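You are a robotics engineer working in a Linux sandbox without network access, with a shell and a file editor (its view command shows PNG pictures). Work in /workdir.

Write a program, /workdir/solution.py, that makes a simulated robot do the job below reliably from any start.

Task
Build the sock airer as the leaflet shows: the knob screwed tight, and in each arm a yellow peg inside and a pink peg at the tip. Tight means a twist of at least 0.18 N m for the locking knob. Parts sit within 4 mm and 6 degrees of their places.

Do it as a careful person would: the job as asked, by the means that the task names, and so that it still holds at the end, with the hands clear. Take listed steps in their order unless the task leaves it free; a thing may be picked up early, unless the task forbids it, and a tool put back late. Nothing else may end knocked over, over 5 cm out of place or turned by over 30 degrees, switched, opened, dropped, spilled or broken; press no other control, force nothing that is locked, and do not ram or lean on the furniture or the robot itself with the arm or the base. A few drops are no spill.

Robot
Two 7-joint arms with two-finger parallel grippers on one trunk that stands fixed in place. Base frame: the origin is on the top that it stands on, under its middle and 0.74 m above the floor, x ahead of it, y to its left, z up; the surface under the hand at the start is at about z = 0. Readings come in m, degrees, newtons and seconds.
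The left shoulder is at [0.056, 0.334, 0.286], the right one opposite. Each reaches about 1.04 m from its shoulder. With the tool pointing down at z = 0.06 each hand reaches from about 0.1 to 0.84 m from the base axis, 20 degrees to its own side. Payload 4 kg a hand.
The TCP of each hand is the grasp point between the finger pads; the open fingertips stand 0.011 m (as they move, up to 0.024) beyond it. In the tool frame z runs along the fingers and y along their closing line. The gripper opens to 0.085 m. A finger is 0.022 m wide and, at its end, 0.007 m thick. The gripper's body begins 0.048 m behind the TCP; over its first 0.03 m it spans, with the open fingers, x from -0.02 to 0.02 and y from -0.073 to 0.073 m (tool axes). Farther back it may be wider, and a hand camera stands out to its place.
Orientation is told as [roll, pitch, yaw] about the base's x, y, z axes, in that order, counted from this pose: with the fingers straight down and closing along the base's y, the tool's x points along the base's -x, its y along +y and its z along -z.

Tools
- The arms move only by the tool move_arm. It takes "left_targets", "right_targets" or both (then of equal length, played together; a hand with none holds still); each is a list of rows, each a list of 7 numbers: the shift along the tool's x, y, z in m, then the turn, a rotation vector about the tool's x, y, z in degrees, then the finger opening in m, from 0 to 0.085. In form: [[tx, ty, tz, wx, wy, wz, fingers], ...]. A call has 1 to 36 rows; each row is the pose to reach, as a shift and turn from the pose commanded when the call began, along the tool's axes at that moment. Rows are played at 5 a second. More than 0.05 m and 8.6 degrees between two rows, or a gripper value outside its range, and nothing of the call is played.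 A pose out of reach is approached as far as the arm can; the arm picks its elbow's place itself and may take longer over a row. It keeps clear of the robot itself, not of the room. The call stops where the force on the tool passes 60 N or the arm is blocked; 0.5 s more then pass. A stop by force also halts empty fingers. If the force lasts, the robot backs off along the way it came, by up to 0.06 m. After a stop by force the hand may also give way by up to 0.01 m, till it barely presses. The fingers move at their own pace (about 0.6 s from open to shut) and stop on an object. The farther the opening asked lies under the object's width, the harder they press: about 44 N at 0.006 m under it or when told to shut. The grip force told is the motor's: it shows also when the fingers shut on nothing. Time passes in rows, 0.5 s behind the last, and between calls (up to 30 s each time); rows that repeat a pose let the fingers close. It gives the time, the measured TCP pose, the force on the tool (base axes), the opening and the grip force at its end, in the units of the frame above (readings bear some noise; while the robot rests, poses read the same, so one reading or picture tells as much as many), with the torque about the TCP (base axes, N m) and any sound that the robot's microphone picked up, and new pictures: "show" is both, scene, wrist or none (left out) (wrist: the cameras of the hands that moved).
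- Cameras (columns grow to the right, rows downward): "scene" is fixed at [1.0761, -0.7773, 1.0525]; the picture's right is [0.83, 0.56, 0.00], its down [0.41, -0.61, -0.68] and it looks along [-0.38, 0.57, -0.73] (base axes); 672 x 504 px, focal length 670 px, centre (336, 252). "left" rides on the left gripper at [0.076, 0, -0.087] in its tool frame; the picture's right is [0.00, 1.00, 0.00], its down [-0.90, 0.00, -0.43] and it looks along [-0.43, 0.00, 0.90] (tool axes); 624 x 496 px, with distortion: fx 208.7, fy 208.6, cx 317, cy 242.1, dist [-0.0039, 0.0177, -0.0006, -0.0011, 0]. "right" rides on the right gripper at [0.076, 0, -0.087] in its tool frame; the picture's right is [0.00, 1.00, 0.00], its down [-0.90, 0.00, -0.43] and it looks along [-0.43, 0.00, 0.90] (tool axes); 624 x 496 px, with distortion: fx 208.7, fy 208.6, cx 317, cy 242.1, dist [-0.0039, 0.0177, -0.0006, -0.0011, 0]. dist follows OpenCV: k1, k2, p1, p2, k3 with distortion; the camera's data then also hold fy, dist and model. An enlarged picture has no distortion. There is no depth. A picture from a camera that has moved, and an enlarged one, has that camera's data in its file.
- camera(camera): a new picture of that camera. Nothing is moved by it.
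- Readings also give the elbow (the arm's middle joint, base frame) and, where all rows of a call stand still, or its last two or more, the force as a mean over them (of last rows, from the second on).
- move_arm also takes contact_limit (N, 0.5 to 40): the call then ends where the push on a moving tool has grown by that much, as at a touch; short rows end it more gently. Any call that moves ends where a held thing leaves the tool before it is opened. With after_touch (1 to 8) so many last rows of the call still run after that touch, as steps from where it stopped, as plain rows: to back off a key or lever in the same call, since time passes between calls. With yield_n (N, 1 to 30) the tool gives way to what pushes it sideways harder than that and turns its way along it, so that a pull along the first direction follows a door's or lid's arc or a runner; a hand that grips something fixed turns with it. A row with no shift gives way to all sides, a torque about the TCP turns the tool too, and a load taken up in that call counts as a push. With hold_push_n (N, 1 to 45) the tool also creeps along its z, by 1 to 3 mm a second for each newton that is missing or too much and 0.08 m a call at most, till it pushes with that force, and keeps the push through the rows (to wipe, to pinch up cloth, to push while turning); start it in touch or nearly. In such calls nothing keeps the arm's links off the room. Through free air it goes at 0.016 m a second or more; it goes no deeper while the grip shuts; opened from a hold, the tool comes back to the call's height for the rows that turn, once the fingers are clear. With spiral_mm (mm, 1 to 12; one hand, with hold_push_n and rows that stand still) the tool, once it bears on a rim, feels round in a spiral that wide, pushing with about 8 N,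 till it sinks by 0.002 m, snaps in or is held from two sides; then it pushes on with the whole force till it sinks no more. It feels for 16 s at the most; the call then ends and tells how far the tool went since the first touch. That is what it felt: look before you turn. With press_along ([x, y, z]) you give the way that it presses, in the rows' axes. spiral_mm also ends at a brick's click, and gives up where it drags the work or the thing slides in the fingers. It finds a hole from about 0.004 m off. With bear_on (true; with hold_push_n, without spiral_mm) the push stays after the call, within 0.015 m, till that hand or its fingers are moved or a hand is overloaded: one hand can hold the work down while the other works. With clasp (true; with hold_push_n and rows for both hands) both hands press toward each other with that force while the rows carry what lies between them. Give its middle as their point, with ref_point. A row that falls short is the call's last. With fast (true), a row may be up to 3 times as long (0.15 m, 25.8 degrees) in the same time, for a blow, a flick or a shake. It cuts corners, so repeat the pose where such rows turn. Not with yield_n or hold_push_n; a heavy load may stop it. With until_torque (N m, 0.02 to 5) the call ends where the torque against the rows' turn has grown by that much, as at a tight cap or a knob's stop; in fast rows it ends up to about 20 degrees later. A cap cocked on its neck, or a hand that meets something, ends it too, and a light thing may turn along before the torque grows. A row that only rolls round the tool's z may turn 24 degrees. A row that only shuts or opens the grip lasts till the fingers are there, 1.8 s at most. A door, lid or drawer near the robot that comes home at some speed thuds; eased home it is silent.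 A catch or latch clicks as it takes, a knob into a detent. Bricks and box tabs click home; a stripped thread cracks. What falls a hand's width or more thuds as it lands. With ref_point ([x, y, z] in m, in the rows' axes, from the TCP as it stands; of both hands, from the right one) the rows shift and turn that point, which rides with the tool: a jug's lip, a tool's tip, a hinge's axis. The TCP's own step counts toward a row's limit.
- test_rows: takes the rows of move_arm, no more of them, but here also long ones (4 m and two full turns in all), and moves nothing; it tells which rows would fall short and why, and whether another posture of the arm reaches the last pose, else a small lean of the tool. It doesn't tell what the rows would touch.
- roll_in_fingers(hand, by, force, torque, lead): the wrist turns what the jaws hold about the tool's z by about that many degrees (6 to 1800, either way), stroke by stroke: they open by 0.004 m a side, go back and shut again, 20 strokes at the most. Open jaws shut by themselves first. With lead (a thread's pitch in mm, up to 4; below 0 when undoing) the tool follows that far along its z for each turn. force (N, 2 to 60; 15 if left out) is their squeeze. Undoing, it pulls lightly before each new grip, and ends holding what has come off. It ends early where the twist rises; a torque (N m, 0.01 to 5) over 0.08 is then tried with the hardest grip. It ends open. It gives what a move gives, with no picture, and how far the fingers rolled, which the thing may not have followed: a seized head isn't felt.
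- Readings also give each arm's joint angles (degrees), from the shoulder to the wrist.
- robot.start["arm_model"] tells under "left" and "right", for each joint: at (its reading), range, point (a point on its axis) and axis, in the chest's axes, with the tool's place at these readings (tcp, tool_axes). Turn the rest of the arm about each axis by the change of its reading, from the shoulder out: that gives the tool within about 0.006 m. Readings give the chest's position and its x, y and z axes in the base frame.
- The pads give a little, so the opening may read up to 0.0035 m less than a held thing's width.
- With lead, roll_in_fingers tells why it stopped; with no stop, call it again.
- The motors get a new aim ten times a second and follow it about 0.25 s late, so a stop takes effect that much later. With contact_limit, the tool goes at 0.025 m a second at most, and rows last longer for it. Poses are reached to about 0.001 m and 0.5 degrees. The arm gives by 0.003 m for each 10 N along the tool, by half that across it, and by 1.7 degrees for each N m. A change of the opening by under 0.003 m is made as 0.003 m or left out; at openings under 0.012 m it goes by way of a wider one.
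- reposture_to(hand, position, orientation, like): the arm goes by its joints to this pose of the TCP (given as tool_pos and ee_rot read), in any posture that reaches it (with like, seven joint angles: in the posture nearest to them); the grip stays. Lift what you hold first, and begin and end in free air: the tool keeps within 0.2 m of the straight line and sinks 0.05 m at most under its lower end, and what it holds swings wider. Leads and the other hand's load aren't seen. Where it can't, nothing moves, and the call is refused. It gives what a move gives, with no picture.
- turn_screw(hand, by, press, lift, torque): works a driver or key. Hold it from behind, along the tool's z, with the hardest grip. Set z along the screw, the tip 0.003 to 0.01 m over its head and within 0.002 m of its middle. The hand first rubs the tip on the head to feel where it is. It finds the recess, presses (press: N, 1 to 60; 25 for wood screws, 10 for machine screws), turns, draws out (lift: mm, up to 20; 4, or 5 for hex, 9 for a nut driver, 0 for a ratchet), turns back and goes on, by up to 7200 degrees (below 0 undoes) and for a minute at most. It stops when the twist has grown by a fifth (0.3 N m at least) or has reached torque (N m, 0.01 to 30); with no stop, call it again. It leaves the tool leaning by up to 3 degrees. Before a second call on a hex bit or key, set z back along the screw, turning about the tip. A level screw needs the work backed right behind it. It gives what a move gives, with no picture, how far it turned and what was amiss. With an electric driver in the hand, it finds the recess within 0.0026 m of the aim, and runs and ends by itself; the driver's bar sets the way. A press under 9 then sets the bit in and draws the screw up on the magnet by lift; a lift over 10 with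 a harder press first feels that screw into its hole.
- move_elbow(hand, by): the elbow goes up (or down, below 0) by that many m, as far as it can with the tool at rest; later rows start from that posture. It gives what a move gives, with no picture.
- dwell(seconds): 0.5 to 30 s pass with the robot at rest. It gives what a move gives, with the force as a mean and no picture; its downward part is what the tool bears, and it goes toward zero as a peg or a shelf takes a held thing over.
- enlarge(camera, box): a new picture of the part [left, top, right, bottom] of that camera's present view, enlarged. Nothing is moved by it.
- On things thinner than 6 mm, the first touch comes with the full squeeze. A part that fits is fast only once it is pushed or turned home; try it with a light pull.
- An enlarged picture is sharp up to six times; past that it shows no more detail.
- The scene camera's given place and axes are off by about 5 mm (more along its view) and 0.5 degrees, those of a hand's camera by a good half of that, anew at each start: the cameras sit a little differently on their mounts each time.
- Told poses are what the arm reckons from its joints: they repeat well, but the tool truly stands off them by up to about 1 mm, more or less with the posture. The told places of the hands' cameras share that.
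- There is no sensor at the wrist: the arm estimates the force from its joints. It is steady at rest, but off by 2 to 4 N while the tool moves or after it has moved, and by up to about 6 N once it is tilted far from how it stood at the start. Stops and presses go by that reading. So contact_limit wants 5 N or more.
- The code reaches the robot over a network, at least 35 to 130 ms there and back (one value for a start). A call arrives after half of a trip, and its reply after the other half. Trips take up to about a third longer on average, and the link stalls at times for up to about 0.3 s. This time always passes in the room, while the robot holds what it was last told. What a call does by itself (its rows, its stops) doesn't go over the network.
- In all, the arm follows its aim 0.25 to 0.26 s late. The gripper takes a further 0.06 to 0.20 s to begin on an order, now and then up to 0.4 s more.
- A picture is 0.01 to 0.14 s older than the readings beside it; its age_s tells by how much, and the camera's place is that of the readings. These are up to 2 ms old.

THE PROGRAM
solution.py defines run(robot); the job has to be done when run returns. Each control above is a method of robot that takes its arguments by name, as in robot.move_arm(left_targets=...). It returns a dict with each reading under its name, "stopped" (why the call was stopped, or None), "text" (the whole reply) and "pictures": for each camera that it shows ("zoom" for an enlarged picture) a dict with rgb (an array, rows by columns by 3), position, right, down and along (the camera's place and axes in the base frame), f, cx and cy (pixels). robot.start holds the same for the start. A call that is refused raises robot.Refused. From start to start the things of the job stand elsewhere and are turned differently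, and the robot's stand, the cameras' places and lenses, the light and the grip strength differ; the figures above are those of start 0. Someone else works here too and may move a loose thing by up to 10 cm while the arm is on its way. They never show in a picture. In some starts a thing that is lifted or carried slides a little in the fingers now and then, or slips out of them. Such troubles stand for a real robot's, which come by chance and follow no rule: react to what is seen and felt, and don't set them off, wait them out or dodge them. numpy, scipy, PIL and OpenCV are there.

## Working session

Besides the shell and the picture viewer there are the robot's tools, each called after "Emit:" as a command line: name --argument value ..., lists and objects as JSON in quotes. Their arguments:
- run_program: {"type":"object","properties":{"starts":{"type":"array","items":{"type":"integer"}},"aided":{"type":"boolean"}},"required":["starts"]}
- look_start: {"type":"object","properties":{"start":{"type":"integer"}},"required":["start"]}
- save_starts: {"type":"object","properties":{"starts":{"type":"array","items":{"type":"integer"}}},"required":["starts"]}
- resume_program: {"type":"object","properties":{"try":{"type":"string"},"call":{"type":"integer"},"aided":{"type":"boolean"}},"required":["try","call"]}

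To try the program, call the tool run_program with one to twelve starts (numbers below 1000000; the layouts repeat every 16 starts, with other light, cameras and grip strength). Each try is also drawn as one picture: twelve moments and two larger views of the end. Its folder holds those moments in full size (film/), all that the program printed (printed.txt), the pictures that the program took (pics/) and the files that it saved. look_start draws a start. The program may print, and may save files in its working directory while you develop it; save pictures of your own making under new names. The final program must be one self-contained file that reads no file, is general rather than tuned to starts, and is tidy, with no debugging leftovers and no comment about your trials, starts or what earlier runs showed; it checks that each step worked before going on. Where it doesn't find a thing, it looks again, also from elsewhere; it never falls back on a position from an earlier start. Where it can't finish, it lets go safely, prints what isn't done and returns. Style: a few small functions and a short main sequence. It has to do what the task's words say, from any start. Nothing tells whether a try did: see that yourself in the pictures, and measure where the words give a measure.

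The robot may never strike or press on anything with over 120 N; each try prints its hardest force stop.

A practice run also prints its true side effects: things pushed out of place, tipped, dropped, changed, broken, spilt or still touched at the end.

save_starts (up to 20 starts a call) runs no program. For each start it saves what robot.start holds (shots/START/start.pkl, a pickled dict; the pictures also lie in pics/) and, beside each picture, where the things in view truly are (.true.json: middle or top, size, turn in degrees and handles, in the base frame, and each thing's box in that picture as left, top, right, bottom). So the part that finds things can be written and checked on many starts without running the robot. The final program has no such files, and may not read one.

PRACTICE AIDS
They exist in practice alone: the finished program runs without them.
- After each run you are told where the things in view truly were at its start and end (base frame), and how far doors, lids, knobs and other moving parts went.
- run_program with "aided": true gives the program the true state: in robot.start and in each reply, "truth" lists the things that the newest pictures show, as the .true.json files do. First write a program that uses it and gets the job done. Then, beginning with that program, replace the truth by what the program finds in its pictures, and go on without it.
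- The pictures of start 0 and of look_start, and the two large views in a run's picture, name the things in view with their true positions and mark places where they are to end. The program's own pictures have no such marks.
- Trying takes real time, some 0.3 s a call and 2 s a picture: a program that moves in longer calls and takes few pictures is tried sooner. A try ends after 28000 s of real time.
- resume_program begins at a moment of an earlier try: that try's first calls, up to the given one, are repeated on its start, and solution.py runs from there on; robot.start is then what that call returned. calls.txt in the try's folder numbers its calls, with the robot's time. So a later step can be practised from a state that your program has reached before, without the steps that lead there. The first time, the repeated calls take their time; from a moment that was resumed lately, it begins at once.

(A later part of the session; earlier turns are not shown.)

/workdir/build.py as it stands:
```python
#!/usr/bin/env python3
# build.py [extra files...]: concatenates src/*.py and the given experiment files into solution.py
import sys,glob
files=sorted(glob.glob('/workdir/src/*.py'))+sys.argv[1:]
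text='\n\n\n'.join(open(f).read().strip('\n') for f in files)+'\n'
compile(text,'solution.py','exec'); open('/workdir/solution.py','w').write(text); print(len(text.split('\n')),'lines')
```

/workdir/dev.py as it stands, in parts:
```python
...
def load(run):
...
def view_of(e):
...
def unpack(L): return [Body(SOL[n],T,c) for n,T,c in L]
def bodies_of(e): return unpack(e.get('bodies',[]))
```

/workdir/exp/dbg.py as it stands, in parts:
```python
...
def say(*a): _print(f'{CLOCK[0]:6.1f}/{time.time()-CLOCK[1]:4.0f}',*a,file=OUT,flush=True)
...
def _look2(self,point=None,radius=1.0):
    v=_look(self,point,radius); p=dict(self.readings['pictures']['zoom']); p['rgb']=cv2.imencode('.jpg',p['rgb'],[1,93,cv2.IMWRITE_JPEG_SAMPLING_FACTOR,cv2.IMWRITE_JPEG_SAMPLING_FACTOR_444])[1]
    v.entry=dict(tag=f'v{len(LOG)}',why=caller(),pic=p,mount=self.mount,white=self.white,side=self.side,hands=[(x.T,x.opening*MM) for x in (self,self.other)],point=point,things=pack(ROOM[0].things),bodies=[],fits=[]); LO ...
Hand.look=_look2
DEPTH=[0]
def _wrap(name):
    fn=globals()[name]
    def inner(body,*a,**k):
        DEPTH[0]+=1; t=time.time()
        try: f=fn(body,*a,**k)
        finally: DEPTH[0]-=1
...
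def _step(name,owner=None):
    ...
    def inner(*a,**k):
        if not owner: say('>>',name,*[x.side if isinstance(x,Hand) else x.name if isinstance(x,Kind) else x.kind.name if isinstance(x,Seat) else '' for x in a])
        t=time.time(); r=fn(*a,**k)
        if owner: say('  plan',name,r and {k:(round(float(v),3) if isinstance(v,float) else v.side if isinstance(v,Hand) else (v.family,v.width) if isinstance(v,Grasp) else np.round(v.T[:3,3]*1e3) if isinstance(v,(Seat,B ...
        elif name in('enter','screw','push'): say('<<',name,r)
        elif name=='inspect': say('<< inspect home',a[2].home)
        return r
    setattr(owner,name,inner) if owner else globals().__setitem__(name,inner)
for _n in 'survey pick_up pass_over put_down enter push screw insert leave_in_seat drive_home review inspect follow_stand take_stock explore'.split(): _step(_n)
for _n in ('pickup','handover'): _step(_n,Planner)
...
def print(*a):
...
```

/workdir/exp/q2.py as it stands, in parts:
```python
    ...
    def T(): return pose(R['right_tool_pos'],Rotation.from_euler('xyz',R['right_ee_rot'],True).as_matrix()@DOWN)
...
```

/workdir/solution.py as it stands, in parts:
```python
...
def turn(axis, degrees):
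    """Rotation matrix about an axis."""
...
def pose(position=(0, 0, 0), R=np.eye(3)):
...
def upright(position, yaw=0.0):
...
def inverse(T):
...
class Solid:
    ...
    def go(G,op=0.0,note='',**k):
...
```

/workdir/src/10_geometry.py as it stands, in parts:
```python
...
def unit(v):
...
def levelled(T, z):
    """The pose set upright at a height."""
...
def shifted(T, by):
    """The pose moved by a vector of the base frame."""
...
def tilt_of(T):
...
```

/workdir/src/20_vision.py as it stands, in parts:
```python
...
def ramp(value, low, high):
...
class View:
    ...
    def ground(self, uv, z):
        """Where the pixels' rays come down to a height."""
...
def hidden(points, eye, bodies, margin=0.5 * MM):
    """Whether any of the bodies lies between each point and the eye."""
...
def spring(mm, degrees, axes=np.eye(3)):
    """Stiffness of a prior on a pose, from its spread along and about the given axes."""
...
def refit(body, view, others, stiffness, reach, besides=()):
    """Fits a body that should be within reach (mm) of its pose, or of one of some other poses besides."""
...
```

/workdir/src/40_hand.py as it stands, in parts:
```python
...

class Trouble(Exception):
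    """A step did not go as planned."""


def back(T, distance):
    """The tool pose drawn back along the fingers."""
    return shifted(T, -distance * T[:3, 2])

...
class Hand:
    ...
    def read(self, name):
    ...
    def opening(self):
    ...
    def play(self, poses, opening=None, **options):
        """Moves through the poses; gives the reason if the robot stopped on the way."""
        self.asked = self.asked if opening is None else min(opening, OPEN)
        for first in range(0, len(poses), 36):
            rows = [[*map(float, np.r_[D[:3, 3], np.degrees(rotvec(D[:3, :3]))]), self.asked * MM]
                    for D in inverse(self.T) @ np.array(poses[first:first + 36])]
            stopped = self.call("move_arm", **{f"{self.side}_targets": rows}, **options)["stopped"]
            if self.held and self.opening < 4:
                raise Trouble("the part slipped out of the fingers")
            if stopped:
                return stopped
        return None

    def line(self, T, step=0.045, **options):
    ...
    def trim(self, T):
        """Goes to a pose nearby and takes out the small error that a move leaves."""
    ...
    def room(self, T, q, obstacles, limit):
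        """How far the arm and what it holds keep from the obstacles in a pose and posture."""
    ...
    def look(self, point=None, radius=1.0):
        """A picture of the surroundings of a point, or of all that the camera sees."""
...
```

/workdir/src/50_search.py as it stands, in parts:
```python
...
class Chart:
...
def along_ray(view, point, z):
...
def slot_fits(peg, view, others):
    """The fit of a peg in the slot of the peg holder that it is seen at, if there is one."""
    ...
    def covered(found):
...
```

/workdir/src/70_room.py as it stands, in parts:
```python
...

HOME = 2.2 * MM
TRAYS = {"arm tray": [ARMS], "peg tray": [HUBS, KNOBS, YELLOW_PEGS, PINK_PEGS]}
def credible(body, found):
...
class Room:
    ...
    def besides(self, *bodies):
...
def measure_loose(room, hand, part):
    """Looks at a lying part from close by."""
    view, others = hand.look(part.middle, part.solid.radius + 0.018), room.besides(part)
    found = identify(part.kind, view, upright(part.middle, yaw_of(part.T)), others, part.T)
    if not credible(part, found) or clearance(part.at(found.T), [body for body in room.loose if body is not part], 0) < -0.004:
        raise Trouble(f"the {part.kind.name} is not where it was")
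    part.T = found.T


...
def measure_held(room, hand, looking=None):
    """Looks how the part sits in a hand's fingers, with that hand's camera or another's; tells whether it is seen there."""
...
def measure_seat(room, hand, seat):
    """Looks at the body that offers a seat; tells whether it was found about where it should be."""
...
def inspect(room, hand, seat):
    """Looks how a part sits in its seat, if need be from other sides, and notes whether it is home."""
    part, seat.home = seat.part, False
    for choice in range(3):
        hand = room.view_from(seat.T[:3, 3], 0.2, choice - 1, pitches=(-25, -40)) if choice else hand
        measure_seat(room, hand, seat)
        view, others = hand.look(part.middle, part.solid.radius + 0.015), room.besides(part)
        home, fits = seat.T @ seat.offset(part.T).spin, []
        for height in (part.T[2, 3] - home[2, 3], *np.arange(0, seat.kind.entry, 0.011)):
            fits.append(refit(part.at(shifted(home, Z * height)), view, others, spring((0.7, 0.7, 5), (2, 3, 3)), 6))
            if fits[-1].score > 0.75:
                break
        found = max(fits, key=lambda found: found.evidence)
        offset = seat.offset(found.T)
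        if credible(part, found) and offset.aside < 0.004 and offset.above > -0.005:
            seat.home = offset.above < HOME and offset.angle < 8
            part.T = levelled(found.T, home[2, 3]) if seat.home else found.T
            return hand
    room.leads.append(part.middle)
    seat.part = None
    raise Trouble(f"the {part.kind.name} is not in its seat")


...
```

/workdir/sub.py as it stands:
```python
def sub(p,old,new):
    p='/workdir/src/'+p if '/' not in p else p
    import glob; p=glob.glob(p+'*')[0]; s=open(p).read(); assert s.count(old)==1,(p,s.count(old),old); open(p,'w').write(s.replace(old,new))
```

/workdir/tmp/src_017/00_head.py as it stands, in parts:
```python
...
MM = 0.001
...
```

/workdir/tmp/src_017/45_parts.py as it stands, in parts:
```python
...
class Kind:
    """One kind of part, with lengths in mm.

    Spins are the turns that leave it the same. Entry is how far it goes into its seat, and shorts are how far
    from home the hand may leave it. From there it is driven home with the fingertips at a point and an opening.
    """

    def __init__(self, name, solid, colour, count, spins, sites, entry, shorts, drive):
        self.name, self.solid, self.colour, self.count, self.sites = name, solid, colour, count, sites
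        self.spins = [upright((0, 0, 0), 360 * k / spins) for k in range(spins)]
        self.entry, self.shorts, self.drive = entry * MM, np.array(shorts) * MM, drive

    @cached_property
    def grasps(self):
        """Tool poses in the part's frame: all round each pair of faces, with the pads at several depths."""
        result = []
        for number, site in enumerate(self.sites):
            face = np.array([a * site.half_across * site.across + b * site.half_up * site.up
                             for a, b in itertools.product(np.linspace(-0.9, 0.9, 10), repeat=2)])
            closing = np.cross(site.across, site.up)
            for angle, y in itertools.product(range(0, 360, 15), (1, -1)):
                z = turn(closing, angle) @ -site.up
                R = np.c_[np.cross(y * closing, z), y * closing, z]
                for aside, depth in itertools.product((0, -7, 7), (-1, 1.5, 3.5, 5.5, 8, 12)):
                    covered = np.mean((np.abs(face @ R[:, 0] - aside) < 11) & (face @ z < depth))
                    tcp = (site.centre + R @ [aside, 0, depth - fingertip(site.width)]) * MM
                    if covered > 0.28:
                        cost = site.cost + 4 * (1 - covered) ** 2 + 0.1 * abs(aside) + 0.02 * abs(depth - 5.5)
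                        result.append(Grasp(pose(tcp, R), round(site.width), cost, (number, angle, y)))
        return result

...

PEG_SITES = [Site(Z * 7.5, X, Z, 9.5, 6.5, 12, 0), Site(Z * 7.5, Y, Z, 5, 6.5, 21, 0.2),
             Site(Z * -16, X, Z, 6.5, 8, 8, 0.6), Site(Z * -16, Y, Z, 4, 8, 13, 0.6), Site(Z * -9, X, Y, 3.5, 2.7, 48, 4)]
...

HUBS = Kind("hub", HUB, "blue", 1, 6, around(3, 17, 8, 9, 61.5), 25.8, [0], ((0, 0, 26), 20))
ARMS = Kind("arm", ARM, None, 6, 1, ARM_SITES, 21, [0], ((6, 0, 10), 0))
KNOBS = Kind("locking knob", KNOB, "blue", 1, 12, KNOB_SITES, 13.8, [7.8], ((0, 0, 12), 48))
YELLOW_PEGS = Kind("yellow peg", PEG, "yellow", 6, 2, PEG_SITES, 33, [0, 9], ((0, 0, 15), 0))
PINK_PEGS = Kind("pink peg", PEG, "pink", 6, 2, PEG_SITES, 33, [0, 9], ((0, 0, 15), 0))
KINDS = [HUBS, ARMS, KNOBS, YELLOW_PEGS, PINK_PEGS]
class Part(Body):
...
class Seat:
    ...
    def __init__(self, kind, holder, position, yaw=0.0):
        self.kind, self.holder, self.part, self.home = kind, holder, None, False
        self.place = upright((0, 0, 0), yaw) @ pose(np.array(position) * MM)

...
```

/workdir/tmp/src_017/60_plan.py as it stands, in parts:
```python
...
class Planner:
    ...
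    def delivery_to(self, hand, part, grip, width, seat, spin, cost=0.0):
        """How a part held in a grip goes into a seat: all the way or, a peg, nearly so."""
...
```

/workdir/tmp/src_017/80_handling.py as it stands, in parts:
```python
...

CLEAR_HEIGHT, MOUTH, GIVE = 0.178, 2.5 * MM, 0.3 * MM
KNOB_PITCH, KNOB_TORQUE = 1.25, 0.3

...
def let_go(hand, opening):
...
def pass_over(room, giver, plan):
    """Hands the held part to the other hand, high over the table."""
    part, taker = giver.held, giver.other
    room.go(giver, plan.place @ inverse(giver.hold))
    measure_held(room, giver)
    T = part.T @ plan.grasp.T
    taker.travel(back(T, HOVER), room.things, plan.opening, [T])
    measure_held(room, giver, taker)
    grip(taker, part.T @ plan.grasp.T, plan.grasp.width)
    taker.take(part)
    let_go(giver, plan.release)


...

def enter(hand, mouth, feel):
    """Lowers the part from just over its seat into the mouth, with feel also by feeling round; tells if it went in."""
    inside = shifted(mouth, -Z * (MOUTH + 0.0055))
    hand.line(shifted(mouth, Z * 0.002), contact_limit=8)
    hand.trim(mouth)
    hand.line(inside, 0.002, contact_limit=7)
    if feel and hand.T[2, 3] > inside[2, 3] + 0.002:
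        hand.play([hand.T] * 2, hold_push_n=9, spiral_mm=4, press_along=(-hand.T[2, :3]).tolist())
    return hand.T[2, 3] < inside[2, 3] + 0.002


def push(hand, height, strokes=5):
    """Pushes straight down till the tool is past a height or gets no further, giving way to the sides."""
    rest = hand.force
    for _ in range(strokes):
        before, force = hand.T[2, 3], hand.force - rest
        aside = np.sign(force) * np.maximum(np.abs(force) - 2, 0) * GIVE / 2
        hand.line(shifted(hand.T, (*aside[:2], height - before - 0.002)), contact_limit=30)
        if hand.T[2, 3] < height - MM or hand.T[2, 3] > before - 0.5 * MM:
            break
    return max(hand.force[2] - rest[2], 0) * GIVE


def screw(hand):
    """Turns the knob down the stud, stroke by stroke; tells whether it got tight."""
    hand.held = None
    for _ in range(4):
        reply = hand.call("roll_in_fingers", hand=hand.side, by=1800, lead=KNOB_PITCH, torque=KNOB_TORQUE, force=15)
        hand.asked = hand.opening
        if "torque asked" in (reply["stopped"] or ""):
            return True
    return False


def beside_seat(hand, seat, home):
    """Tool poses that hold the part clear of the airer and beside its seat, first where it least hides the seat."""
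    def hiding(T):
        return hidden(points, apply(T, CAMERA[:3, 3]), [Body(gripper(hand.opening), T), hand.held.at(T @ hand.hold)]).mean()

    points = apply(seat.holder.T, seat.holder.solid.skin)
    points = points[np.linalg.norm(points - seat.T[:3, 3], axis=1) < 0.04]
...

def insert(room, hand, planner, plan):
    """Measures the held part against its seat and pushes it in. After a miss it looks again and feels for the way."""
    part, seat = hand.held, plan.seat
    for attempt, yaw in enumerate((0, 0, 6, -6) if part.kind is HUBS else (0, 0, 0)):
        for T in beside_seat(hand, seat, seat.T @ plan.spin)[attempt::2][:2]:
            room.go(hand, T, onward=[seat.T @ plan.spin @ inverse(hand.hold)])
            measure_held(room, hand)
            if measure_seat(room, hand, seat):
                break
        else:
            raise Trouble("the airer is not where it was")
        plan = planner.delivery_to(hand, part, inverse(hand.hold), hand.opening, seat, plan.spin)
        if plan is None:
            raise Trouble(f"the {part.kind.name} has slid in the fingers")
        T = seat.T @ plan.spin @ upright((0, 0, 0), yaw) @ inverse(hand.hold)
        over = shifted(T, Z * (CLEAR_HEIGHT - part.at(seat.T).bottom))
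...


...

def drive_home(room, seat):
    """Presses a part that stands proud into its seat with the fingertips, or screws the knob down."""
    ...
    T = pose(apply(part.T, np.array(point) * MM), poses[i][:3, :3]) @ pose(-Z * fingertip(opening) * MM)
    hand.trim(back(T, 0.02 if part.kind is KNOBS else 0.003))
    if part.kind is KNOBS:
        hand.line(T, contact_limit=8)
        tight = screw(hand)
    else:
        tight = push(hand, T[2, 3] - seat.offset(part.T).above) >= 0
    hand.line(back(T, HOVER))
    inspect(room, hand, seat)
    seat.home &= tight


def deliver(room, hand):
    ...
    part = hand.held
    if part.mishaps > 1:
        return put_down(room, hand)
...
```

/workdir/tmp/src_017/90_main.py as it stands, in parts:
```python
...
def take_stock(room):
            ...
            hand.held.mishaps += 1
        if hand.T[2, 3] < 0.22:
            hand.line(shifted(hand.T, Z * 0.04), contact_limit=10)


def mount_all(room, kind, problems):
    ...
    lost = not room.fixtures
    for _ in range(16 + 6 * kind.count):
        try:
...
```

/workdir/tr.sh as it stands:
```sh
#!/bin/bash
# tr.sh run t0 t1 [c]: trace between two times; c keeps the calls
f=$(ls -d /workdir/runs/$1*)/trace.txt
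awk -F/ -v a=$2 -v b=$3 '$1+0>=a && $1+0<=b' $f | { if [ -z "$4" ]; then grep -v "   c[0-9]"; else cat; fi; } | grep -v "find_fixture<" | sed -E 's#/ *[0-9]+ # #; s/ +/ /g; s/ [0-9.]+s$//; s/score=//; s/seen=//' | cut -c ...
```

```bash
cd /workdir && cat > tmp/ed3.py <<'E'
import sys; sys.path.insert(0,'/workdir')
from sub import sub
sub('50','''def slot_fits(peg, view, others):
    """The fit of a peg in the slot of the peg holder that it is seen at, if there is one."""
    head = along_ray(view, peg.T[:3, 3], (HOLDER_TOP + 8) * MM)
''','''def slot_fits(peg, view, patch, others):
    """The fit of a peg in the slot of the peg holder that its patch is seen at, if there is one."""
    head = view.ground(patch.mean(axis=0), (HOLDER_TOP + 8) * MM)
''')
sub('50','''    def covered(found):
        return np.mean(hidden(view.ground(patch[::7], -0.02), view.eye, [part.at(found.T)], 0.7 * MM)) if kind.colour else 1

    def worth(found):
        return found.evidence * covered(found) ** 3 * (1.3 if tilt_of(found.T) < 6 else 1)

''','')
sub('50','''slot_fits(part, view, others) if kind.solid is PEG else ():
        if found.score > 0.42 and covered(found) > 0.9:''','''slot_fits(part, view, patch, others) if kind.solid is PEG else ():
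        if found.score > 0.42 and found.covered > 0.85:''')
sub('50','found.score > 0.82 and covered(found) > 0.9','found.score > 0.82 and found.covered > 0.9')
sub('50','return max(fits, key=worth, default=Fit(rough))','return max(fits, key=lambda found: found.evidence * (1.3 if tilt_of(found.T) < 6 else 1), default=Fit(rough))')
sub('70','''def inspect(room, hand, seat):''','''def seated_fit(part, home, view, others):
    """Fits a part that stands in its seat, at home or higher."""
    fits = []
    for height in (part.T[2, 3] - home[2, 3], *np.arange(0, part.kind.entry, 0.008)):
        fits.append(refit(part.at(shifted(home, Z * height)), view, others, spring((0.7, 0.7, 5), (2, 3, 3)), 5))
        if fits[-1].score > 0.75 and fits[-1].covered > 0.95:
            break
    return max(fits, key=lambda found: found.evidence)


def inspect(room, hand, seat):''')
sub('70','''        view, others = hand.look(part.middle, part.solid.radius + 0.015), room.besides(part)
        home, fits = seat.T @ seat.offset(part.T).spin, []
        for height in (part.T[2, 3] - home[2, 3], *np.arange(0, seat.kind.entry, 0.011)):
            fits.append(refit(part.at(shifted(home, Z * height)), view, others, spring((0.7, 0.7, 5), (2, 3, 3)), 6))
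            if fits[-1].score > 0.75:
                break
        found = max(fits, key=lambda found: found.evidence)
        offset = seat.offset(found.T)
        if credible(part, found) and offset.aside''','''        home = seat.T @ seat.offset(part.T).spin
        found = seated_fit(part, home, hand.look(part.middle, part.solid.radius + 0.015), room.besides(part))
        offset = seat.offset(found.T)
        if credible(part, found) and found.covered > 0.8 and offset.aside''')
E
python3 tmp/ed3.py && cat > tmp/t23.py <<'E'
exec(open('/workdir/dev.py').read())
KIND={(HUB,'blue'):HUBS,(ARM,None):ARMS,(KNOB,'blue'):KNOBS,(PEG,'yellow'):YELLOW_PEGS,(PEG,'pink'):PINK_PEGS}
for run in sys.argv[1:]:
    n=0; out=[]
    for t,e in load(run).items():
        if not e.get('why','').startswith('inspect') or not e['fits']: continue
        b=bodies_of(e)[0]
        if b.solid is not PEG: continue
        T0=e['fits'][0][0]; v=view_of(e); oth=[o for o in unpack(e['things']) if not(o.solid is b.solid and np.linalg.norm((o.T-T0)[:2,3])<.008)]
        home=levelled(T0,.1406); f=seated_fit(Part(KIND[b.solid,b.colour],T0),home,v,oth)
        k=np.argmax([(x[1]-.35)*x[2] for x in e['fits']]); ang=np.degrees(np.arccos(unit(v.eye-home[:3,3])[2]))
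        out.append(f"{t}{b.colour[0]} a{ang:.0f} {bodies_of(e)[k].T[2,3]*1e3-140.6:.1f}>{f.T[2,3]*1e3-140.6:.1f} {f.score:.2f} {f.covered:.2f}")
        n+=1
        if n>27: break
    print(run,' | '.join(out))
E
python3 tmp/t23.py 017_start48 017_start49 017_start50 017_start53
```

```text
017_start48 v167y a9 6.7>6.7 0.97 1.00 | v169y a22 6.3>6.2 0.86 1.00 | v171y a22 0.1>0.1 0.96 1.00 | v191y a22 1.6>1.6 0.93 1.00 | v198y a23 4.7>4.7 0.96 1.00 | v200y a21 4.7>4.7 0.96 1.00 | v202y a21 3.3>3.3 0.94 1.00 | v204y a21 3.4>3.4 0.95 1.00 | v206y a21 2.8>2.8 0.97 1.00 | v208y a21 2.6>2.6 0.96 1.00 | v210y a21 2.4>2.5 0.95 1.00 | v212y a21 2.4>2.4 0.97 1.00 | v214y a21 2.3>2.3 0.94 1.00 | v216y a21 2.2>2.2 0.95 1.00 | v218y a21 1.8>1.8 0.96 1.00 | v225y a24 1.8>2.2 0.93 1.00 | v232y a21 1.7>1.7 0.97 1.00 | v271y a40 4.0>4.0 0.86 1.00 | v273y a35 4.2>4.2 0.91 1.00 | v275y a36 1.2>1.2 0.78 1.00 | v307p a23 7.5>7.3 0.83 1.00 | v309p a21 7.4>7.4 0.87 1.00 | v311p a22 5.7>5.6 0.85 1.00 | v313p a21 5.3>5.0 0.82 1.00 | v315p a22 5.5>5.5 0.84 1.00 | v317p a21 5.7>5.4 0.85 1.00 | v319p a22 5.3>4.9 0.82 1.00 | v321p a22 5.4>5.0 0.81 1.00
017_start49 v104y a22 0.1>-0.0 0.95 1.00 | v111y a22 0.5>0.4 0.94 1.00 | v118y a26 -0.9>-1.5 0.95 1.00 | v125y a23 0.5>0.7 0.93 1.00 | v132y a22 1.7>1.6 0.87 1.00 | v143y a23 1.2>1.2 0.96 1.00 | v151p a24 0.3>0.3 0.84 1.00 | v158p a24 -0.1>-0.0 0.76 0.93 | v165p a24 0.1>0.1 0.81 0.89 | v172p a23 0.7>0.9 0.80 0.94 | v179p a24 -0.8>-0.8 0.91 1.00 | v186p a9 1.2>1.5 0.86 0.94 | v189p a37 1.6>1.6 0.88 1.00
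017_start50 v138y a22 0.9>0.9 0.97 1.00 | v147y a24 5.6>5.6 0.61 0.81 | v149y a8 5.3>4.6 0.60 0.74 | v151y a10 -15.9>-12.1 0.00 1.00 | v153y a37 -5.6>-5.2 0.09 0.36 | v155y a37 4.9>13.5 0.25 0.72 | v183y a9 -0.7>-0.7 0.97 1.00 | v190y a23 0.5>0.6 0.95 1.00 | v197y a23 0.8>0.8 0.95 1.00 | v204y a24 0.4>0.4 0.93 1.00 | v211y a15 1.8>1.7 0.99 1.00
017_start53 v102y a23 -0.5>-0.4 0.93 1.00 | v109y a27 0.0>0.0 0.95 1.00 | v116y a23 0.8>1.4 0.90 1.00 | v123y a22 1.2>1.2 0.97 1.00 | v130y a22 0.8>0.8 0.94 1.00 | v140y a23 11.9>11.9 0.90 1.00 | v142y a21 12.1>12.1 0.93 1.00 | v144y a23 4.7>4.8 0.96 1.00 | v146y a22 4.0>3.9 0.97 1.00 | v148y a23 1.3>1.3 0.97 1.00 | v156p a9 16.8>16.8 0.79 1.00 | v158p a20 19.5>19.0 0.67 1.00 | v160p a20 25.2>25.3 0.50 1.00 | v162p a20 24.8>25.6 0.51 1.00 | v164p a20 22.6>25.0 0.50 1.00 | v166p a20 24.9>23.2 0.51 1.00 | v168p a20 23.2>21.3 0.51 1.00 | v170p a20 25.4>25.1 0.48 1.00 | v172p a20 22.4>21.1 0.55 1.00 | v174p a20 23.0>21.5 0.63 1.00 | v176p a20 22.2>21.9 0.48 1.00 | v178p a20 23.9>22.6 0.48 1.00 | v180p a20 22.6>21.1 0.65 1.00 | v182p a20 22.3>20.5 0.54 1.00 | v184p a20 22.1>20.9 0.53 1.00 | v186p a20 24.8>21.5 0.51 1.00 | v188p a20 22.2>20.8 0.59 1.00 | v190p a20 22.1>21.1 0.51 1.00
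```

```bash
cd /workdir && W=150 ./tr.sh 017_start48 965 1105 | grep -v "fit v.*measure_seat" | head -60
```

```text
 967.2 << push 0.00228
 967.2 fit v230 measure_held<insert yellowPEG p=[521.5 40.3 137.8] yaw=126.9 tilt=0.6 0.67 36 d=[ 0.3 0.1 -0.2 -0.5 0. 0.1]
 967.2 fit v230 measure_held<insert yellowPEG p=[520. 43.3 144.2] yaw=126.5 tilt=44.6 0.82 30 d=[-1.2 3. 6.2 36. 26.7 -0.4]
 967.2 >> leave_in_seat left 
 970.9 >> inspect left yellow peg
 970.9 fit v232 inspect<leave_in_seat yellowPEG p=[522. 39.4 142.3] yaw=127.2 tilt=1.3 0.90 74 d=[ 0.1 0.1 4.4 -1.3 0.1 0.9]
 970.9 << inspect home True
 970.9 >> pick_up yellow peg
 970.9 plan pickup {'cost': 3.974, 'part': array([612., 97., 32.]), 'hand': 'left', 'grasp': ((0, 15, 1), 12), 'opening': 26}
 975.4 idn v233 measure_loose<pick_up yellow peg p=[611.5 96.8 33.3] yaw=-26.8 tilt=0.3 0.86 20 d=[-0.5 -0.2 0.9 -0.2 0.4 0.2]
 975.4 !! Looking again: the yellow peg is not where it was.
 975.4 >> take_stock 
 996.2 >> survey yellow peg
 996.2 >> explore 
1005.6 fit v241 explore<survey PEG_TRAY p=[527.6 244.5 -0.2] yaw=0.0 tilt=0.1 0.78 2365 d=[-1.7 -0.5 -0.2 0.1 0. 0.1]
1005.6 idn v242 explore<survey yellow peg p=[611.7 96.9 32.8] yaw=-27.0 tilt=0.2 0.89 138
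1005.6 idn v243 explore<survey pink peg p=[522.9 222.3 38. ] yaw=89.9 tilt=0.1 0.88 71
1005.6 idn v244 explore<survey pink peg p=[567.9 266.4 38. ] yaw=89.9 tilt=0.3 0.97 80
1005.6 idn v245 explore<survey pink peg p=[613. 222.4 38. ] yaw=90.0 tilt=0.3 0.95 86
1005.6 idn v246 explore<survey pink peg p=[445.9 322.5 10.7] yaw=-115.2 tilt=86.7 0.90 161
1005.6 idn v247 explore<survey pink peg p=[612.8 310.4 38. ] yaw=90.1 tilt=0.5 0.94 93
1005.6 idn v248 explore<survey pink peg p=[538.7 118.9 32.5] yaw=47.8 tilt=7.2 0.47 113
1005.6 >> pick_up yellow peg
1005.6 plan pickup {'cost': 4.056, 'part': array([612., 97., 33.]), 'hand': 'left', 'grasp': ((0, 15, 1), 12), 'opening': 26}
1014.9 idn v249 measure_loose<pick_up yellow peg p=[611.3 97. 33.7] yaw=-21.5 tilt=2.8 0.73 21 d=[-0.4 0.1 0.9 1.8 2.4 5.5]
1014.9 !! Looking again: the yellow peg is not where it was.
1014.9 >> take_stock 
1034.8 >> survey yellow peg
1034.8 >> explore 
1045.2 fit v257 explore<survey PEG_TRAY p=[527.9 244.6 -0.3] yaw=-0.0 tilt=0.1 0.76 2438 d=[ 0.2 0.1 -0.3 0.1 -0. -0. ]
1045.2 idn v258 explore<survey yellow peg p=[611.9 97.1 32.6] yaw=152.8 tilt=0.3 0.89 116
1045.2 idn v259 explore<survey pink peg p=[523.1 222.4 38. ] yaw=89.7 tilt=0.3 0.84 70
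1045.2 idn v260 explore<survey pink peg p=[568.1 266.4 38. ] yaw=89.8 tilt=0.2 0.95 79
1045.2 idn v261 explore<survey pink peg p=[613.1 222.4 38. ] yaw=89.9 tilt=0.4 0.96 81
1045.2 idn v262 explore<survey pink peg p=[446.2 322.6 10.5] yaw=-114.7 tilt=84.7 0.87 170
1045.2 idn v263 explore<survey pink peg p=[613.1 310.4 38. ] yaw=90.1 tilt=0.3 0.95 92
1045.2 idn v264 explore<survey pink peg p=[538.1 119.6 33.3] yaw=48.3 tilt=9.9 0.47 105
1045.2 >> pick_up yellow peg
1045.2 plan pickup {'cost': 4.142, 'part': array([612., 97., 33.]), 'hand': 'left', 'grasp': ((1, 15, -1), 21), 'opening': 35}
1054.1 idn v265 measure_loose<pick_up yellow peg p=[612. 97.4 33.1] yaw=153.1 tilt=0.1 0.92 122 d=[ 0.1 0.4 0.5 0.4 -0. 0.3]
1054.1 plan pickup {'cost': 4.309, 'part': array([612., 97., 33.]), 'hand': 'left', 'grasp': ((1, 15, -1), 21), 'opening': 35}
1065.6 fit v266 measure_held<deliver yellowPEG p=[635.4 112.2 131.3] yaw=153.6 tilt=1.5 0.91 99 d=[-0. -0.1 0.3 -0.4 -0.9 0. ]
1065.6 >> insert left 
1067.7 fit v267 measure_held<insert yellowPEG p=[605.7 -13.9 212. ] yaw=-173.3 tilt=0.1 0.75 111 d=[-1. 0.3 -0.6 -0. -0.2 0.1]
1069.0 >> enter left 
1074.6 << enter True
1074.6 >> push left 
1077.2 << push 0.00342
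1077.2 fit v269 measure_held<insert yellowPEG p=[638.8 -10.8 139.5] yaw=-172.4 tilt=0.3 0.81 64 d=[ 0.5 -0.2 0.3 0.4 0. 0.3]
1077.2 >> leave_in_seat left 
1080.8 >> inspect left yellow peg
1080.8 fit v271 inspect<leave_in_seat yellowPEG p=[637.1 -10.8 144.6] yaw=-172.8 tilt=3.5 0.87 96 d=[-0.4 -0.7 4.9 0.6 -3.4 0.4]
1080.8 << inspect home False
1080.8 >> drive_home yellow peg
1082.1 >> inspect left yellow peg
1082.1 fit v273 inspect<drive_home yellowPEG p=[637.1 -10.6 144.8] yaw=-172.7 tilt=3.5 0.91 92 d=[-0.4 -0.4 0.2 0.5 -3.4 0.5]
1082.1 << inspect home False
1084.8 >> push left 
1087.2 << push 0.0032399999999999994
1088.2 >> inspect left yellow peg
```

```bash
cd /workdir && cat > tmp/ed4.py <<'E'
import sys,re; sys.path.insert(0,'/workdir')
from sub import sub
sub('70','found.covered > 0.8 and offset.aside','found.covered > 0.85 and offset.aside')
sub('70','''            seat.home = offset.above < HOME and offset.angle < 8''','''            seat.home = offset.above < (HOME_WHEN_DRIVEN if seat.drives else HOME) and offset.angle < 8''')
sub('70','HOME = 2.2 * MM','HOME, HOME_WHEN_DRIVEN = 2.2 * MM, 3.2 * MM')
sub('70','''    """Looks at a lying part from close by."""
    view, others = hand.look(part.middle, part.solid.radius + 0.018), room.besides(part)
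''','''    """Looks at a lying part from close by, unless the airer hides it from there."""
    view, others = hand.look(part.middle, part.solid.radius + 0.018), room.besides(part)
    if fit(part, [view], others, spring(0.1, 0.1), 0.2).seen < 45:
        return
''')
sub('70','''    seat.part = None
    raise''','''    seat.part, seat.drives = None, 0
    raise''')
sub('45','self.kind, self.holder, self.part, self.home = kind, holder, None, False','self.kind, self.holder, self.part, self.home, self.drives = kind, holder, None, False, 0')
sub('45','''    Spins are the turns that leave it the same. Entry is how far it goes into its seat, and shorts are how far
    from home the hand may leave it. From there it is driven home with the fingertips at a point and an opening.
    """

    def __init__(self, name, solid, colour, count, spins, sites, entry, shorts, drive):''','''    Spins are the turns that leave it the same. Entry is how far it goes into its seat, under a push of up to
    force newtons, and shorts are how far from home the hand may leave it. From there it is driven home
    with the fingertips at a point and an opening.
    """

    def __init__(self, name, solid, colour, count, spins, sites, entry, force, shorts, drive):''')
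sub('45','self.entry, self.shorts, self.drive = entry * MM, np.array(shorts) * MM, drive','self.entry, self.force, self.shorts, self.drive = entry * MM, force, np.array(shorts) * MM, drive')
sub('45','25.8, [0]','25.8, 10, [0]'); sub('45','21, [0]','21, 9, [0]'); sub('45','13.8, [7.8]','13.8, 6, [7.8]')
sub('45','"yellow", 6, 2, PEG_SITES, 33, [0, 9]','"yellow", 6, 2, PEG_SITES, 33, 24, [0, 9]'); sub('45','"pink", 6, 2, PEG_SITES, 33, [0, 9]','"pink", 6, 2, PEG_SITES, 33, 24, [0, 9]')
sub('45','Site(Z * 7.5, Y, Z, 5, 6.5, 21, 0.2)','Site(Z * 7.5, Y, Z, 5, 6.5, 21, 0.6)')
sub('45','''                        result.append(Grasp(pose(tcp, R), round(site.width), cost, (number, angle, y)))
''','''                        if self.solid is PEG:
                            cost += 2 * ramp(abs(unit(tcp + R @ CAMERA[:3, 3] + Z * 0.03)[2]), 0.9, 0.98)
                        result.append(Grasp(pose(tcp, R), round(site.width), cost, (number, angle, y)))
''')
sub('45','''        """Tool poses in the part's frame: all round each pair of faces, with the pads at several depths."""''','''        """Tool poses in the part's frame: all round each pair of faces, with the pads at several depths.

        Those cost more in which the pads cover little, or the camera sees a peg end-on.
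        """''')
sub('40','''class Trouble(Exception):
    """A step did not go as planned."""
''','''class Trouble(Exception):
    """A step did not go as planned."""


class Slipped(Trouble):
    """The fingers have shut on nothing where they held a part."""
''')
sub('40','raise Trouble("the part slipped','raise Slipped("the part slipped')
s=open('/workdir/src/80_handling.py').read()
a=s.index('def enter('); b=s.index('def screw(')
s=s[:a]+'''def enter(hand, mouth, feel):
    """Lowers the part from just over its seat into the mouth, with feel also by feeling round.

    Gives the force that was read in free air, or None if the part did not go in.
    """
    inside = shifted(mouth, -Z * (MOUTH + LEAD_IN))
    hand.line(shifted(mouth, Z * 0.002), contact_limit=8)
    rest = hand.force
    hand.trim(mouth)
    hand.line(inside, 0.002, contact_limit=7)
    if feel and hand.T[2, 3] > inside[2, 3] + 0.002:
        hand.play([hand.T] * 2, hold_push_n=9, spiral_mm=4, press_along=(-hand.T[2, :3]).tolist())
    return rest if hand.T[2, 3] < inside[2, 3] + 0.002 else None


def push(hand, seat, distance, limit, rest, firm):
    """Pushes down by a distance, if firm till it bears with the limit's force, and eases off; gives how far it got.

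    The tool gives way to the sides, and swings along with an arm of the airer that sags under the push.
    """
    start, hinge = hand.T, seat.holder.T @ pose(X * ARM_HINGE)
    lever = seat.place[0, 3] - ARM_HINGE if seat.holder.solid is ARM else 0.0
    sag, shift, force, travel = 0.0, np.zeros(3), np.zeros(3), 0.0
    for _ in range(25):
        ahead = distance + 0.002 + firm * lever / 12 - travel
        if force[2] > limit or ahead < MM:
            break
        more = np.clip(min(force[2] * lever / ARM_STIFFNESS, MOST_SAG) - sag, 0, 2)
        aside = np.sign(force[:2]) * np.maximum(np.abs(force[:2]) - 1.3, 0) * 0.2 * MM
        sag, shift = sag + more, shift + [*aside, min(np.radians(more) * lever - min(ahead, 0.004), 0)]
        sagged = hinge @ pose(R=turn(Y, sag))
        hand.line(sagged @ pose(shift) @ inverse(hinge) @ start)
        force = (hand.force - rest) @ sagged[:3, :3]
        travel = -shift[2] - GIVE * max(force[2], 0)
    travel = min(travel, distance)
    hand.trim(hinge @ pose((*shift[:2] / 2, -travel)) @ inverse(hinge) @ start)
    return travel


def withdraw(hand, height):
    """Lifts the tool straight to a height, unless the held part sticks; tells whether it came free."""
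    before = hand.T
    if hand.line(shifted(before, Z * (height - before[2, 3])), 0.003, contact_limit=8) and hand.T[2, 3] < height - 0.004:
        hand.trim(before)
        return False
    return True


'''+s[b:]
a=s.index('def insert('); b=s.index('def drive_home(')
s=s[:a]+'''def sight_seat(room, hand, plan, attempt):
    """Holds the part beside its seat and measures both, from one side or else from another."""
    home = plan.seat.T @ plan.spin
    for T in beside_seat(hand, plan.seat, home)[attempt::2][:3]:
        room.go(hand, T, onward=[home @ inverse(hand.hold)])
        if measure_held(room, hand) and measure_seat(room, hand, plan.seat):
            return
    raise Trouble(f"the {hand.held.kind.name} and its seat are not seen as they should be")


def try_seat(room, hand, plan, yaw, feel):
    """Brings the part over its seat and pushes it in. If that fails, it lifts it off again; tells whether it is in."""
    part, seat, kind = hand.held, plan.seat, hand.held.kind
    T = seat.T @ plan.spin @ upright((0, 0, 0), yaw) @ inverse(hand.hold)
    over = shifted(T, Z * (CLEAR_HEIGHT - part.at(seat.T).bottom))
    hand.line(over)
    rest = enter(hand, shifted(T, Z * (kind.entry + MOUTH)), feel)
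    if rest is not None:
        distance = hand.T[2, 3] - T[2, 3] - plan.short
        travel = push(hand, seat, distance, kind.force, rest, firm=not plan.short)
        measure_held(room, hand)
        offset = seat.offset(part.T)
        if travel > min(0.006, distance - 0.003) and offset.aside < 0.006 and offset.angle < 15:
            return True
    return not withdraw(hand, over[2, 3])


def insert(room, hand, planner, plan):
    """Measures the held part against its seat and pushes it in. After a miss it looks again and feels for the way."""
    part = hand.held
    for attempt, yaw in enumerate((0, 0, 6, -6) if part.kind is HUBS else (0, 0, 0)):
        sight_seat(room, hand, plan, attempt)
        plan = planner.delivery_to(hand, part, inverse(hand.hold), hand.opening, plan.seat, plan.spin)
        if plan is None:
            part.mishaps += 1
            return
        with contextlib.suppress(Slipped):
            if not try_seat(room, hand, plan, yaw, feel=attempt > 0):
                continue
        return leave_in_seat(room, hand, plan)
    raise Trouble(f"the {part.kind.name} does not go into its seat")


def leave_in_seat(room, hand, plan):
    """Lets go of a part that is in its seat, a knob that is held squarely only once it is screwed down."""
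    part, seat = hand.held, plan.seat
    room.loose.remove(part)
    seat.part = part
    square = hand.opening > 20 and hand.hold[2, 2] < -0.997 and np.linalg.norm(hand.hold[:2, 3]) < 0.0025
    tight = part.kind is KNOBS and square and screw(hand)
    let_go(hand, max(plan.opening, hand.asked))
    inspect(room, hand, seat)
    seat.home &= tight or part.kind is not KNOBS


'''+s[b:]
open('/workdir/src/80_handling.py','w').write(s)
sub('80','''    hand.trim(back(T, 0.02 if part.kind is KNOBS else 0.003))
    if part.kind is KNOBS:
        hand.line(T, contact_limit=8)
        tight = screw(hand)
    else:
        tight = push(hand, T[2, 3] - seat.offset(part.T).above) >= 0
    hand.line(back(T, HOVER))
    inspect(room, hand, seat)
    seat.home &= tight
''','''    seat.drives, tight = seat.drives + 1, True
    if part.kind is KNOBS:
        hand.trim(back(T, 0.02))
        hand.line(T, contact_limit=8)
        tight = screw(hand)
    else:
        hand.trim(shifted(T, Z * 0.006))
        push(hand, seat, seat.offset(part.T).above + 0.007, part.kind.force + 7 * min(seat.drives, 2), hand.force, firm=True)
    hand.line(back(T, HOVER))
    inspect(room, hand, seat)
    seat.home &= tight
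''')
sub('80','''CLEAR_HEIGHT, MOUTH, GIVE = 0.178, 2.5 * MM, 0.3 * MM
''','''CLEAR_HEIGHT, MOUTH, LEAD_IN = 0.178, 2.5 * MM, 5.5 * MM
GIVE = 0.3 * MM  # of the robot, for each newton
ARM_HINGE, ARM_STIFFNESS, MOST_SAG = 8 * MM, 0.11, 7.5  # a clamped arm sags about a point: N m a degree, degrees
''')
sub('80','''    measure_held(room, giver)
    T = part.T @ plan.grasp.T
    taker.travel(back(T, HOVER), room.things, plan.opening, [T])
    measure_held(room, giver, taker)
''','''    seen = measure_held(room, giver)
    T = part.T @ plan.grasp.T
    taker.travel(back(T, HOVER), room.things, plan.opening, [T])
    if not measure_held(room, giver, taker) and not seen:
        raise Trouble(f"the {part.kind.name} is not seen well in the fingers")
''')
sub('80','if part.mishaps > 1:','if part.mishaps > 2:')
sub('90','''        if hand.T[2, 3] < 0.22:
            hand.line(shifted(hand.T, Z * 0.04), contact_limit=10)
''','''        if hand.T[2, 3] < 0.22 and not withdraw(hand, hand.T[2, 3] + 0.04):
            let_go(hand, hand.opening + 14)
''')
sub('90','16 + 6 * kind.count','18 + 7 * kind.count')
E
python3 tmp/ed4.py && python3 - <<'E'
s=open('/workdir/exp/dbg.py').read()
s=s.replace("enter push screw insert","enter push withdraw screw insert").replace("name in('enter','screw','push')","name in('enter','screw','push','withdraw')")
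open('/workdir/exp/dbg.py','w').write(s)
E
python3 build.py exp/dbg.py; python3 -m pyflakes solution.py 2>/dev/null | head; cat tmp/t8.py | head -40
```

```text
2098 lines
# offline planning over the surveyed scenes
exec(open('/workdir/dev.py').read())
class Rb: pass
def scene(s):
    r=Rb(); r.start=pickle.load(open(rundir(f'012_start{s}')+'/room.pkl','rb'))['start']; room=Room(r)
    sc=pickle.load(open(f'tmp/scene{s%16}.pkl','rb'))
    room.fixtures={n.lower().replace('_',' '):Body(SOL[n],T) for n,T,_ in sc['fixed']}; room.loose=[Part(KINDS[k],T) for k,T in sc['loose']]
    return room
def lean(T): return round(np.degrees(np.arccos(-T[2,2])))
if __name__=='__main__':
  for s in map(int,sys.argv[1:]):
    room=scene(s); rep=[]; t00=time.time()
    for kind in KINDS:
        room.add_seats(kind)
        while (seats:=room.free_seats(kind)):
            t0=time.time(); P=Planner(room,kind); p=P.pickup(room.lying(kind))
            if p is None: rep.append(f'NONE[{kind.name} {room.lying(kind)[0].middle*1e3} tilt {tilt_of(room.lying(kind)[0].T):.0f} {time.time()-t0:.0f}s]'); part=room.lying(kind)[0]; seats[0].part=part; part.T=seats[0].T; room.loose.remove(part); continue
            hand=p.hand; d=P.delivery(hand,p.part,p.grasp.T,p.grasp.width); tag=hand.side[0]; g=p.grasp; l0=lean(p.part.T@g.T)
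            if d is None or d.cost>8:
                h=P.handover(hand,p.part,g.T,g.width)
                if h: hand=hand.other; g=h.grasp; d=P.delivery(hand,p.part,g.T,g.width); tag+='>'+hand.side[0]
            dt=time.time()-t0
            rep.append(f"{kind.name[0].upper()}{tag}{p.cost:.0f}"+(f"/{l0},{lean(d.seat.T@d.spin@g.T)}" if l0+lean(d.seat.T@d.spin@g.T)>5 else '')+('s' if d.short else '')+(f'({dt:.0f}s)' if dt>3 else ''))
            room.busy=hand; p.part.T=d.seat.T@d.spin; d.seat.part=p.part; room.loose.remove(p.part)
    print(s,' '.join(rep),f'{time.time()-t00:.0f}s',flush=True)
```

```bash
cd /workdir && python3 - <<'E'
from sub import sub
sub('80','offset.aside < 0.006 and offset.angle < 15:','offset.aside < 0.006 and offset.above < kind.entry - 0.004 and offset.angle < 15:')
E
f=$(ls shots/*/pics/*right*.true.json | head -1); python3 -c "
import json,sys; d=json.load(open('$f')); print(type(d)); L=d if isinstance(d,list) else list(d.values())[0]; print(len(L)); [print(json.dumps(x)[:330]) for x in L[:7]]"; python3 tmp/t8.py 32 33 36 42 43 46 2>&1 | cut -c1-400
```

```text
<class 'dict'>
32 Hl0 Ar1/15,15 Ar1 Ar0 Ar1 Ar1 Ar>l7/5,15 Ll0s Yl3 Yl2 Yl2 Yl2 Yl3/15,15 Yl5/15,15 Pl3 Pl3 Pl3 Pl3/13,15 Pl3 Pl4/4,15 23s
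33 Hr1 Ar0 Ar0 Ar0 Ar0 Ar1/13,0 Al1/15,15 Ll0s Yr1 Yl2 Yl1 Yl1 Yl1 Yl>r8/8,0 Pr1 Pl2 Pl1 Pl1 Pl1 Pl4/15,15 7s
36 Hl0 Ar1 Ar0 Ar0 Ar0 Ar0 Ar1/15,15 Ll1s Yr1 Yl1 Yl1 Yl0 Yl0 Yl>r9 Pr3/15,15 Pl3 Pl2 Pl2 Pl3/10,15 Pl2 17s
42 Hl0 Ar1 Ar0 Ar0 Ar0 Ar0 Ar>l7 Ll0s Yl2 Yl2 Yl2 Yl2 Yl2 Yl4/15,15 Pr1 Pl3 Pl2 Pl2 Pl2/15,15 Pl2/15,15 12s
43 Hl0 Ar1 Ar0 Ar0 Ar1/11,0 Ar1 Ar0 Ll1s Yl3(4s) Yl2 Yl2 Yl2 Yr3/15,15 Yl>r13/35,0(3s) Pr2/15,15 Pl3 Pl2 Pl2 Pl3 Pl3/15,15 22s
46 Hl7/45,45 Ar1 Ar0 Ar0 Ar0 Ar1/13,15 Ar3/13,15 Lr0s Yr0 Yr0 Yr1 Yr1 Yr2 Yr>l8/10,0 Pl1 Pr1 Pr1 Pr1 Pr3/15,15 Pr4/15,15 6sTraceback (most recent call last):
  File "<string>", line 2, in <module>
    import json,sys; d=json.load(open('shots/0/pics/000_right.true.json')); print(type(d)); L=d if isinstance(d,list) else list(d.values())[0]; print(len(L)); [print(json.dumps(x)[:330]) for x in L[:7]]
                                                                                                                                                      ~~~^^^
TypeError: object of type 'float' has no len()
```

```bash
cd /workdir && python3 -c "
import json; d=json.load(open('shots/0/pics/000_right.true.json')); print({k:(v if not isinstance(v,list) else len(v)) for k,v in d.items()})
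for k,v in d.items():
    if isinstance(v,list): [print(json.dumps(x)[:300]) for x in v[:8]]
"; grep -n "truth" exp/*.py | head -5 | cut -c1-220
```

```text
{'time_s': 0.0, 'things': 16}
{"name": "airer stand", "centre": [0.565, -0.019, 0.077], "size": [0.16, 0.16, 0.154], "yaw": -172.0, "tilt": 0, "foot_top_z": [0.0, 0.155], "box": [299, 211, 386, 314]}
{"name": "airer hub", "centre": [0.445, 0.195, 0.017], "size": [0.062, 0.061, 0.026], "yaw": 90.0, "tilt": 0, "foot_top_z": [0.004, 0.03], "box": [458, 166, 515, 210]}
{"name": "airer arm", "centre": [0.621, -0.416, 0.017], "size": [0.113, 0.019, 0.031], "yaw": 169.0, "tilt": 88, "foot_top_z": [0.003, 0.031], "box": [127, 258, 149, 310]}
{"name": "yellow sock peg", "centre": [0.613, 0.097, 0.024], "size": [0.021, 0.012, 0.048], "yaw": 153.0, "tilt": 0, "foot_top_z": [0.0, 0.048], "box": [397, 271, 406, 276]}
{"name": "pink sock peg", "centre": [0.615, 0.223, 0.029], "size": [0.021, 0.012, 0.048], "yaw": 90.0, "tilt": 0, "foot_top_z": [0.005, 0.053], "box": [470, 284, 489, 293]}
{"name": "airer arm", "centre": [0.591, -0.337, 0.023], "size": [0.113, 0.019, 0.031], "yaw": 96.0, "tilt": 0, "foot_top_z": [0.007, 0.038], "box": [131, 265, 199, 281]}
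{"name": "yellow sock peg", "centre": [0.615, 0.267, 0.029], "size": [0.021, 0.012, 0.048], "yaw": 90.0, "tilt": 0, "foot_top_z": [0.005, 0.053], "box": [495, 284, 515, 293]}
{"name": "pink sock peg", "centre": [0.615, 0.311, 0.029], "size": [0.021, 0.012, 0.048], "yaw": 90.0, "tilt": 0, "foot_top_z": [0.005, 0.053], "box": [521, 284, 542, 294]}
exp/dbg.py:82:    pickle.dump(dict(things=pack(room.things),mounts=[h.mount for h in room.hands],start={k:v for k,v in room.hands[0].robot.start.items() if k!='truth'}),open('room.pkl','wb'))
```

```bash
cd /workdir && python3 - <<'E'
s=open('/workdir/exp/dbg.py').read()
s=s.replace("LOG.append(v.entry); return v","""LOG.append(v.entry)
    tr=self.readings.get('truth'); v.entry['truth']=tr
    if tr and point is not None and v.entry['why'].startswith(('inspect','measure_loose')):
        try:
            things=tr if isinstance(tr,list) else tr['things']; t=min(things,key=lambda t:np.linalg.norm(np.array(t['centre'])-point))
            say('  truth',t['name'],t['centre'],t['yaw'],t['tilt'],t['foot_top_z'])
        except Exception as x: say('  truth?',repr(x),str(tr)[:200])
    return v""")
open('/workdir/exp/dbg.py','w').write(s)
E
python3 build.py exp/dbg.py
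```

```text
2105 lines
```

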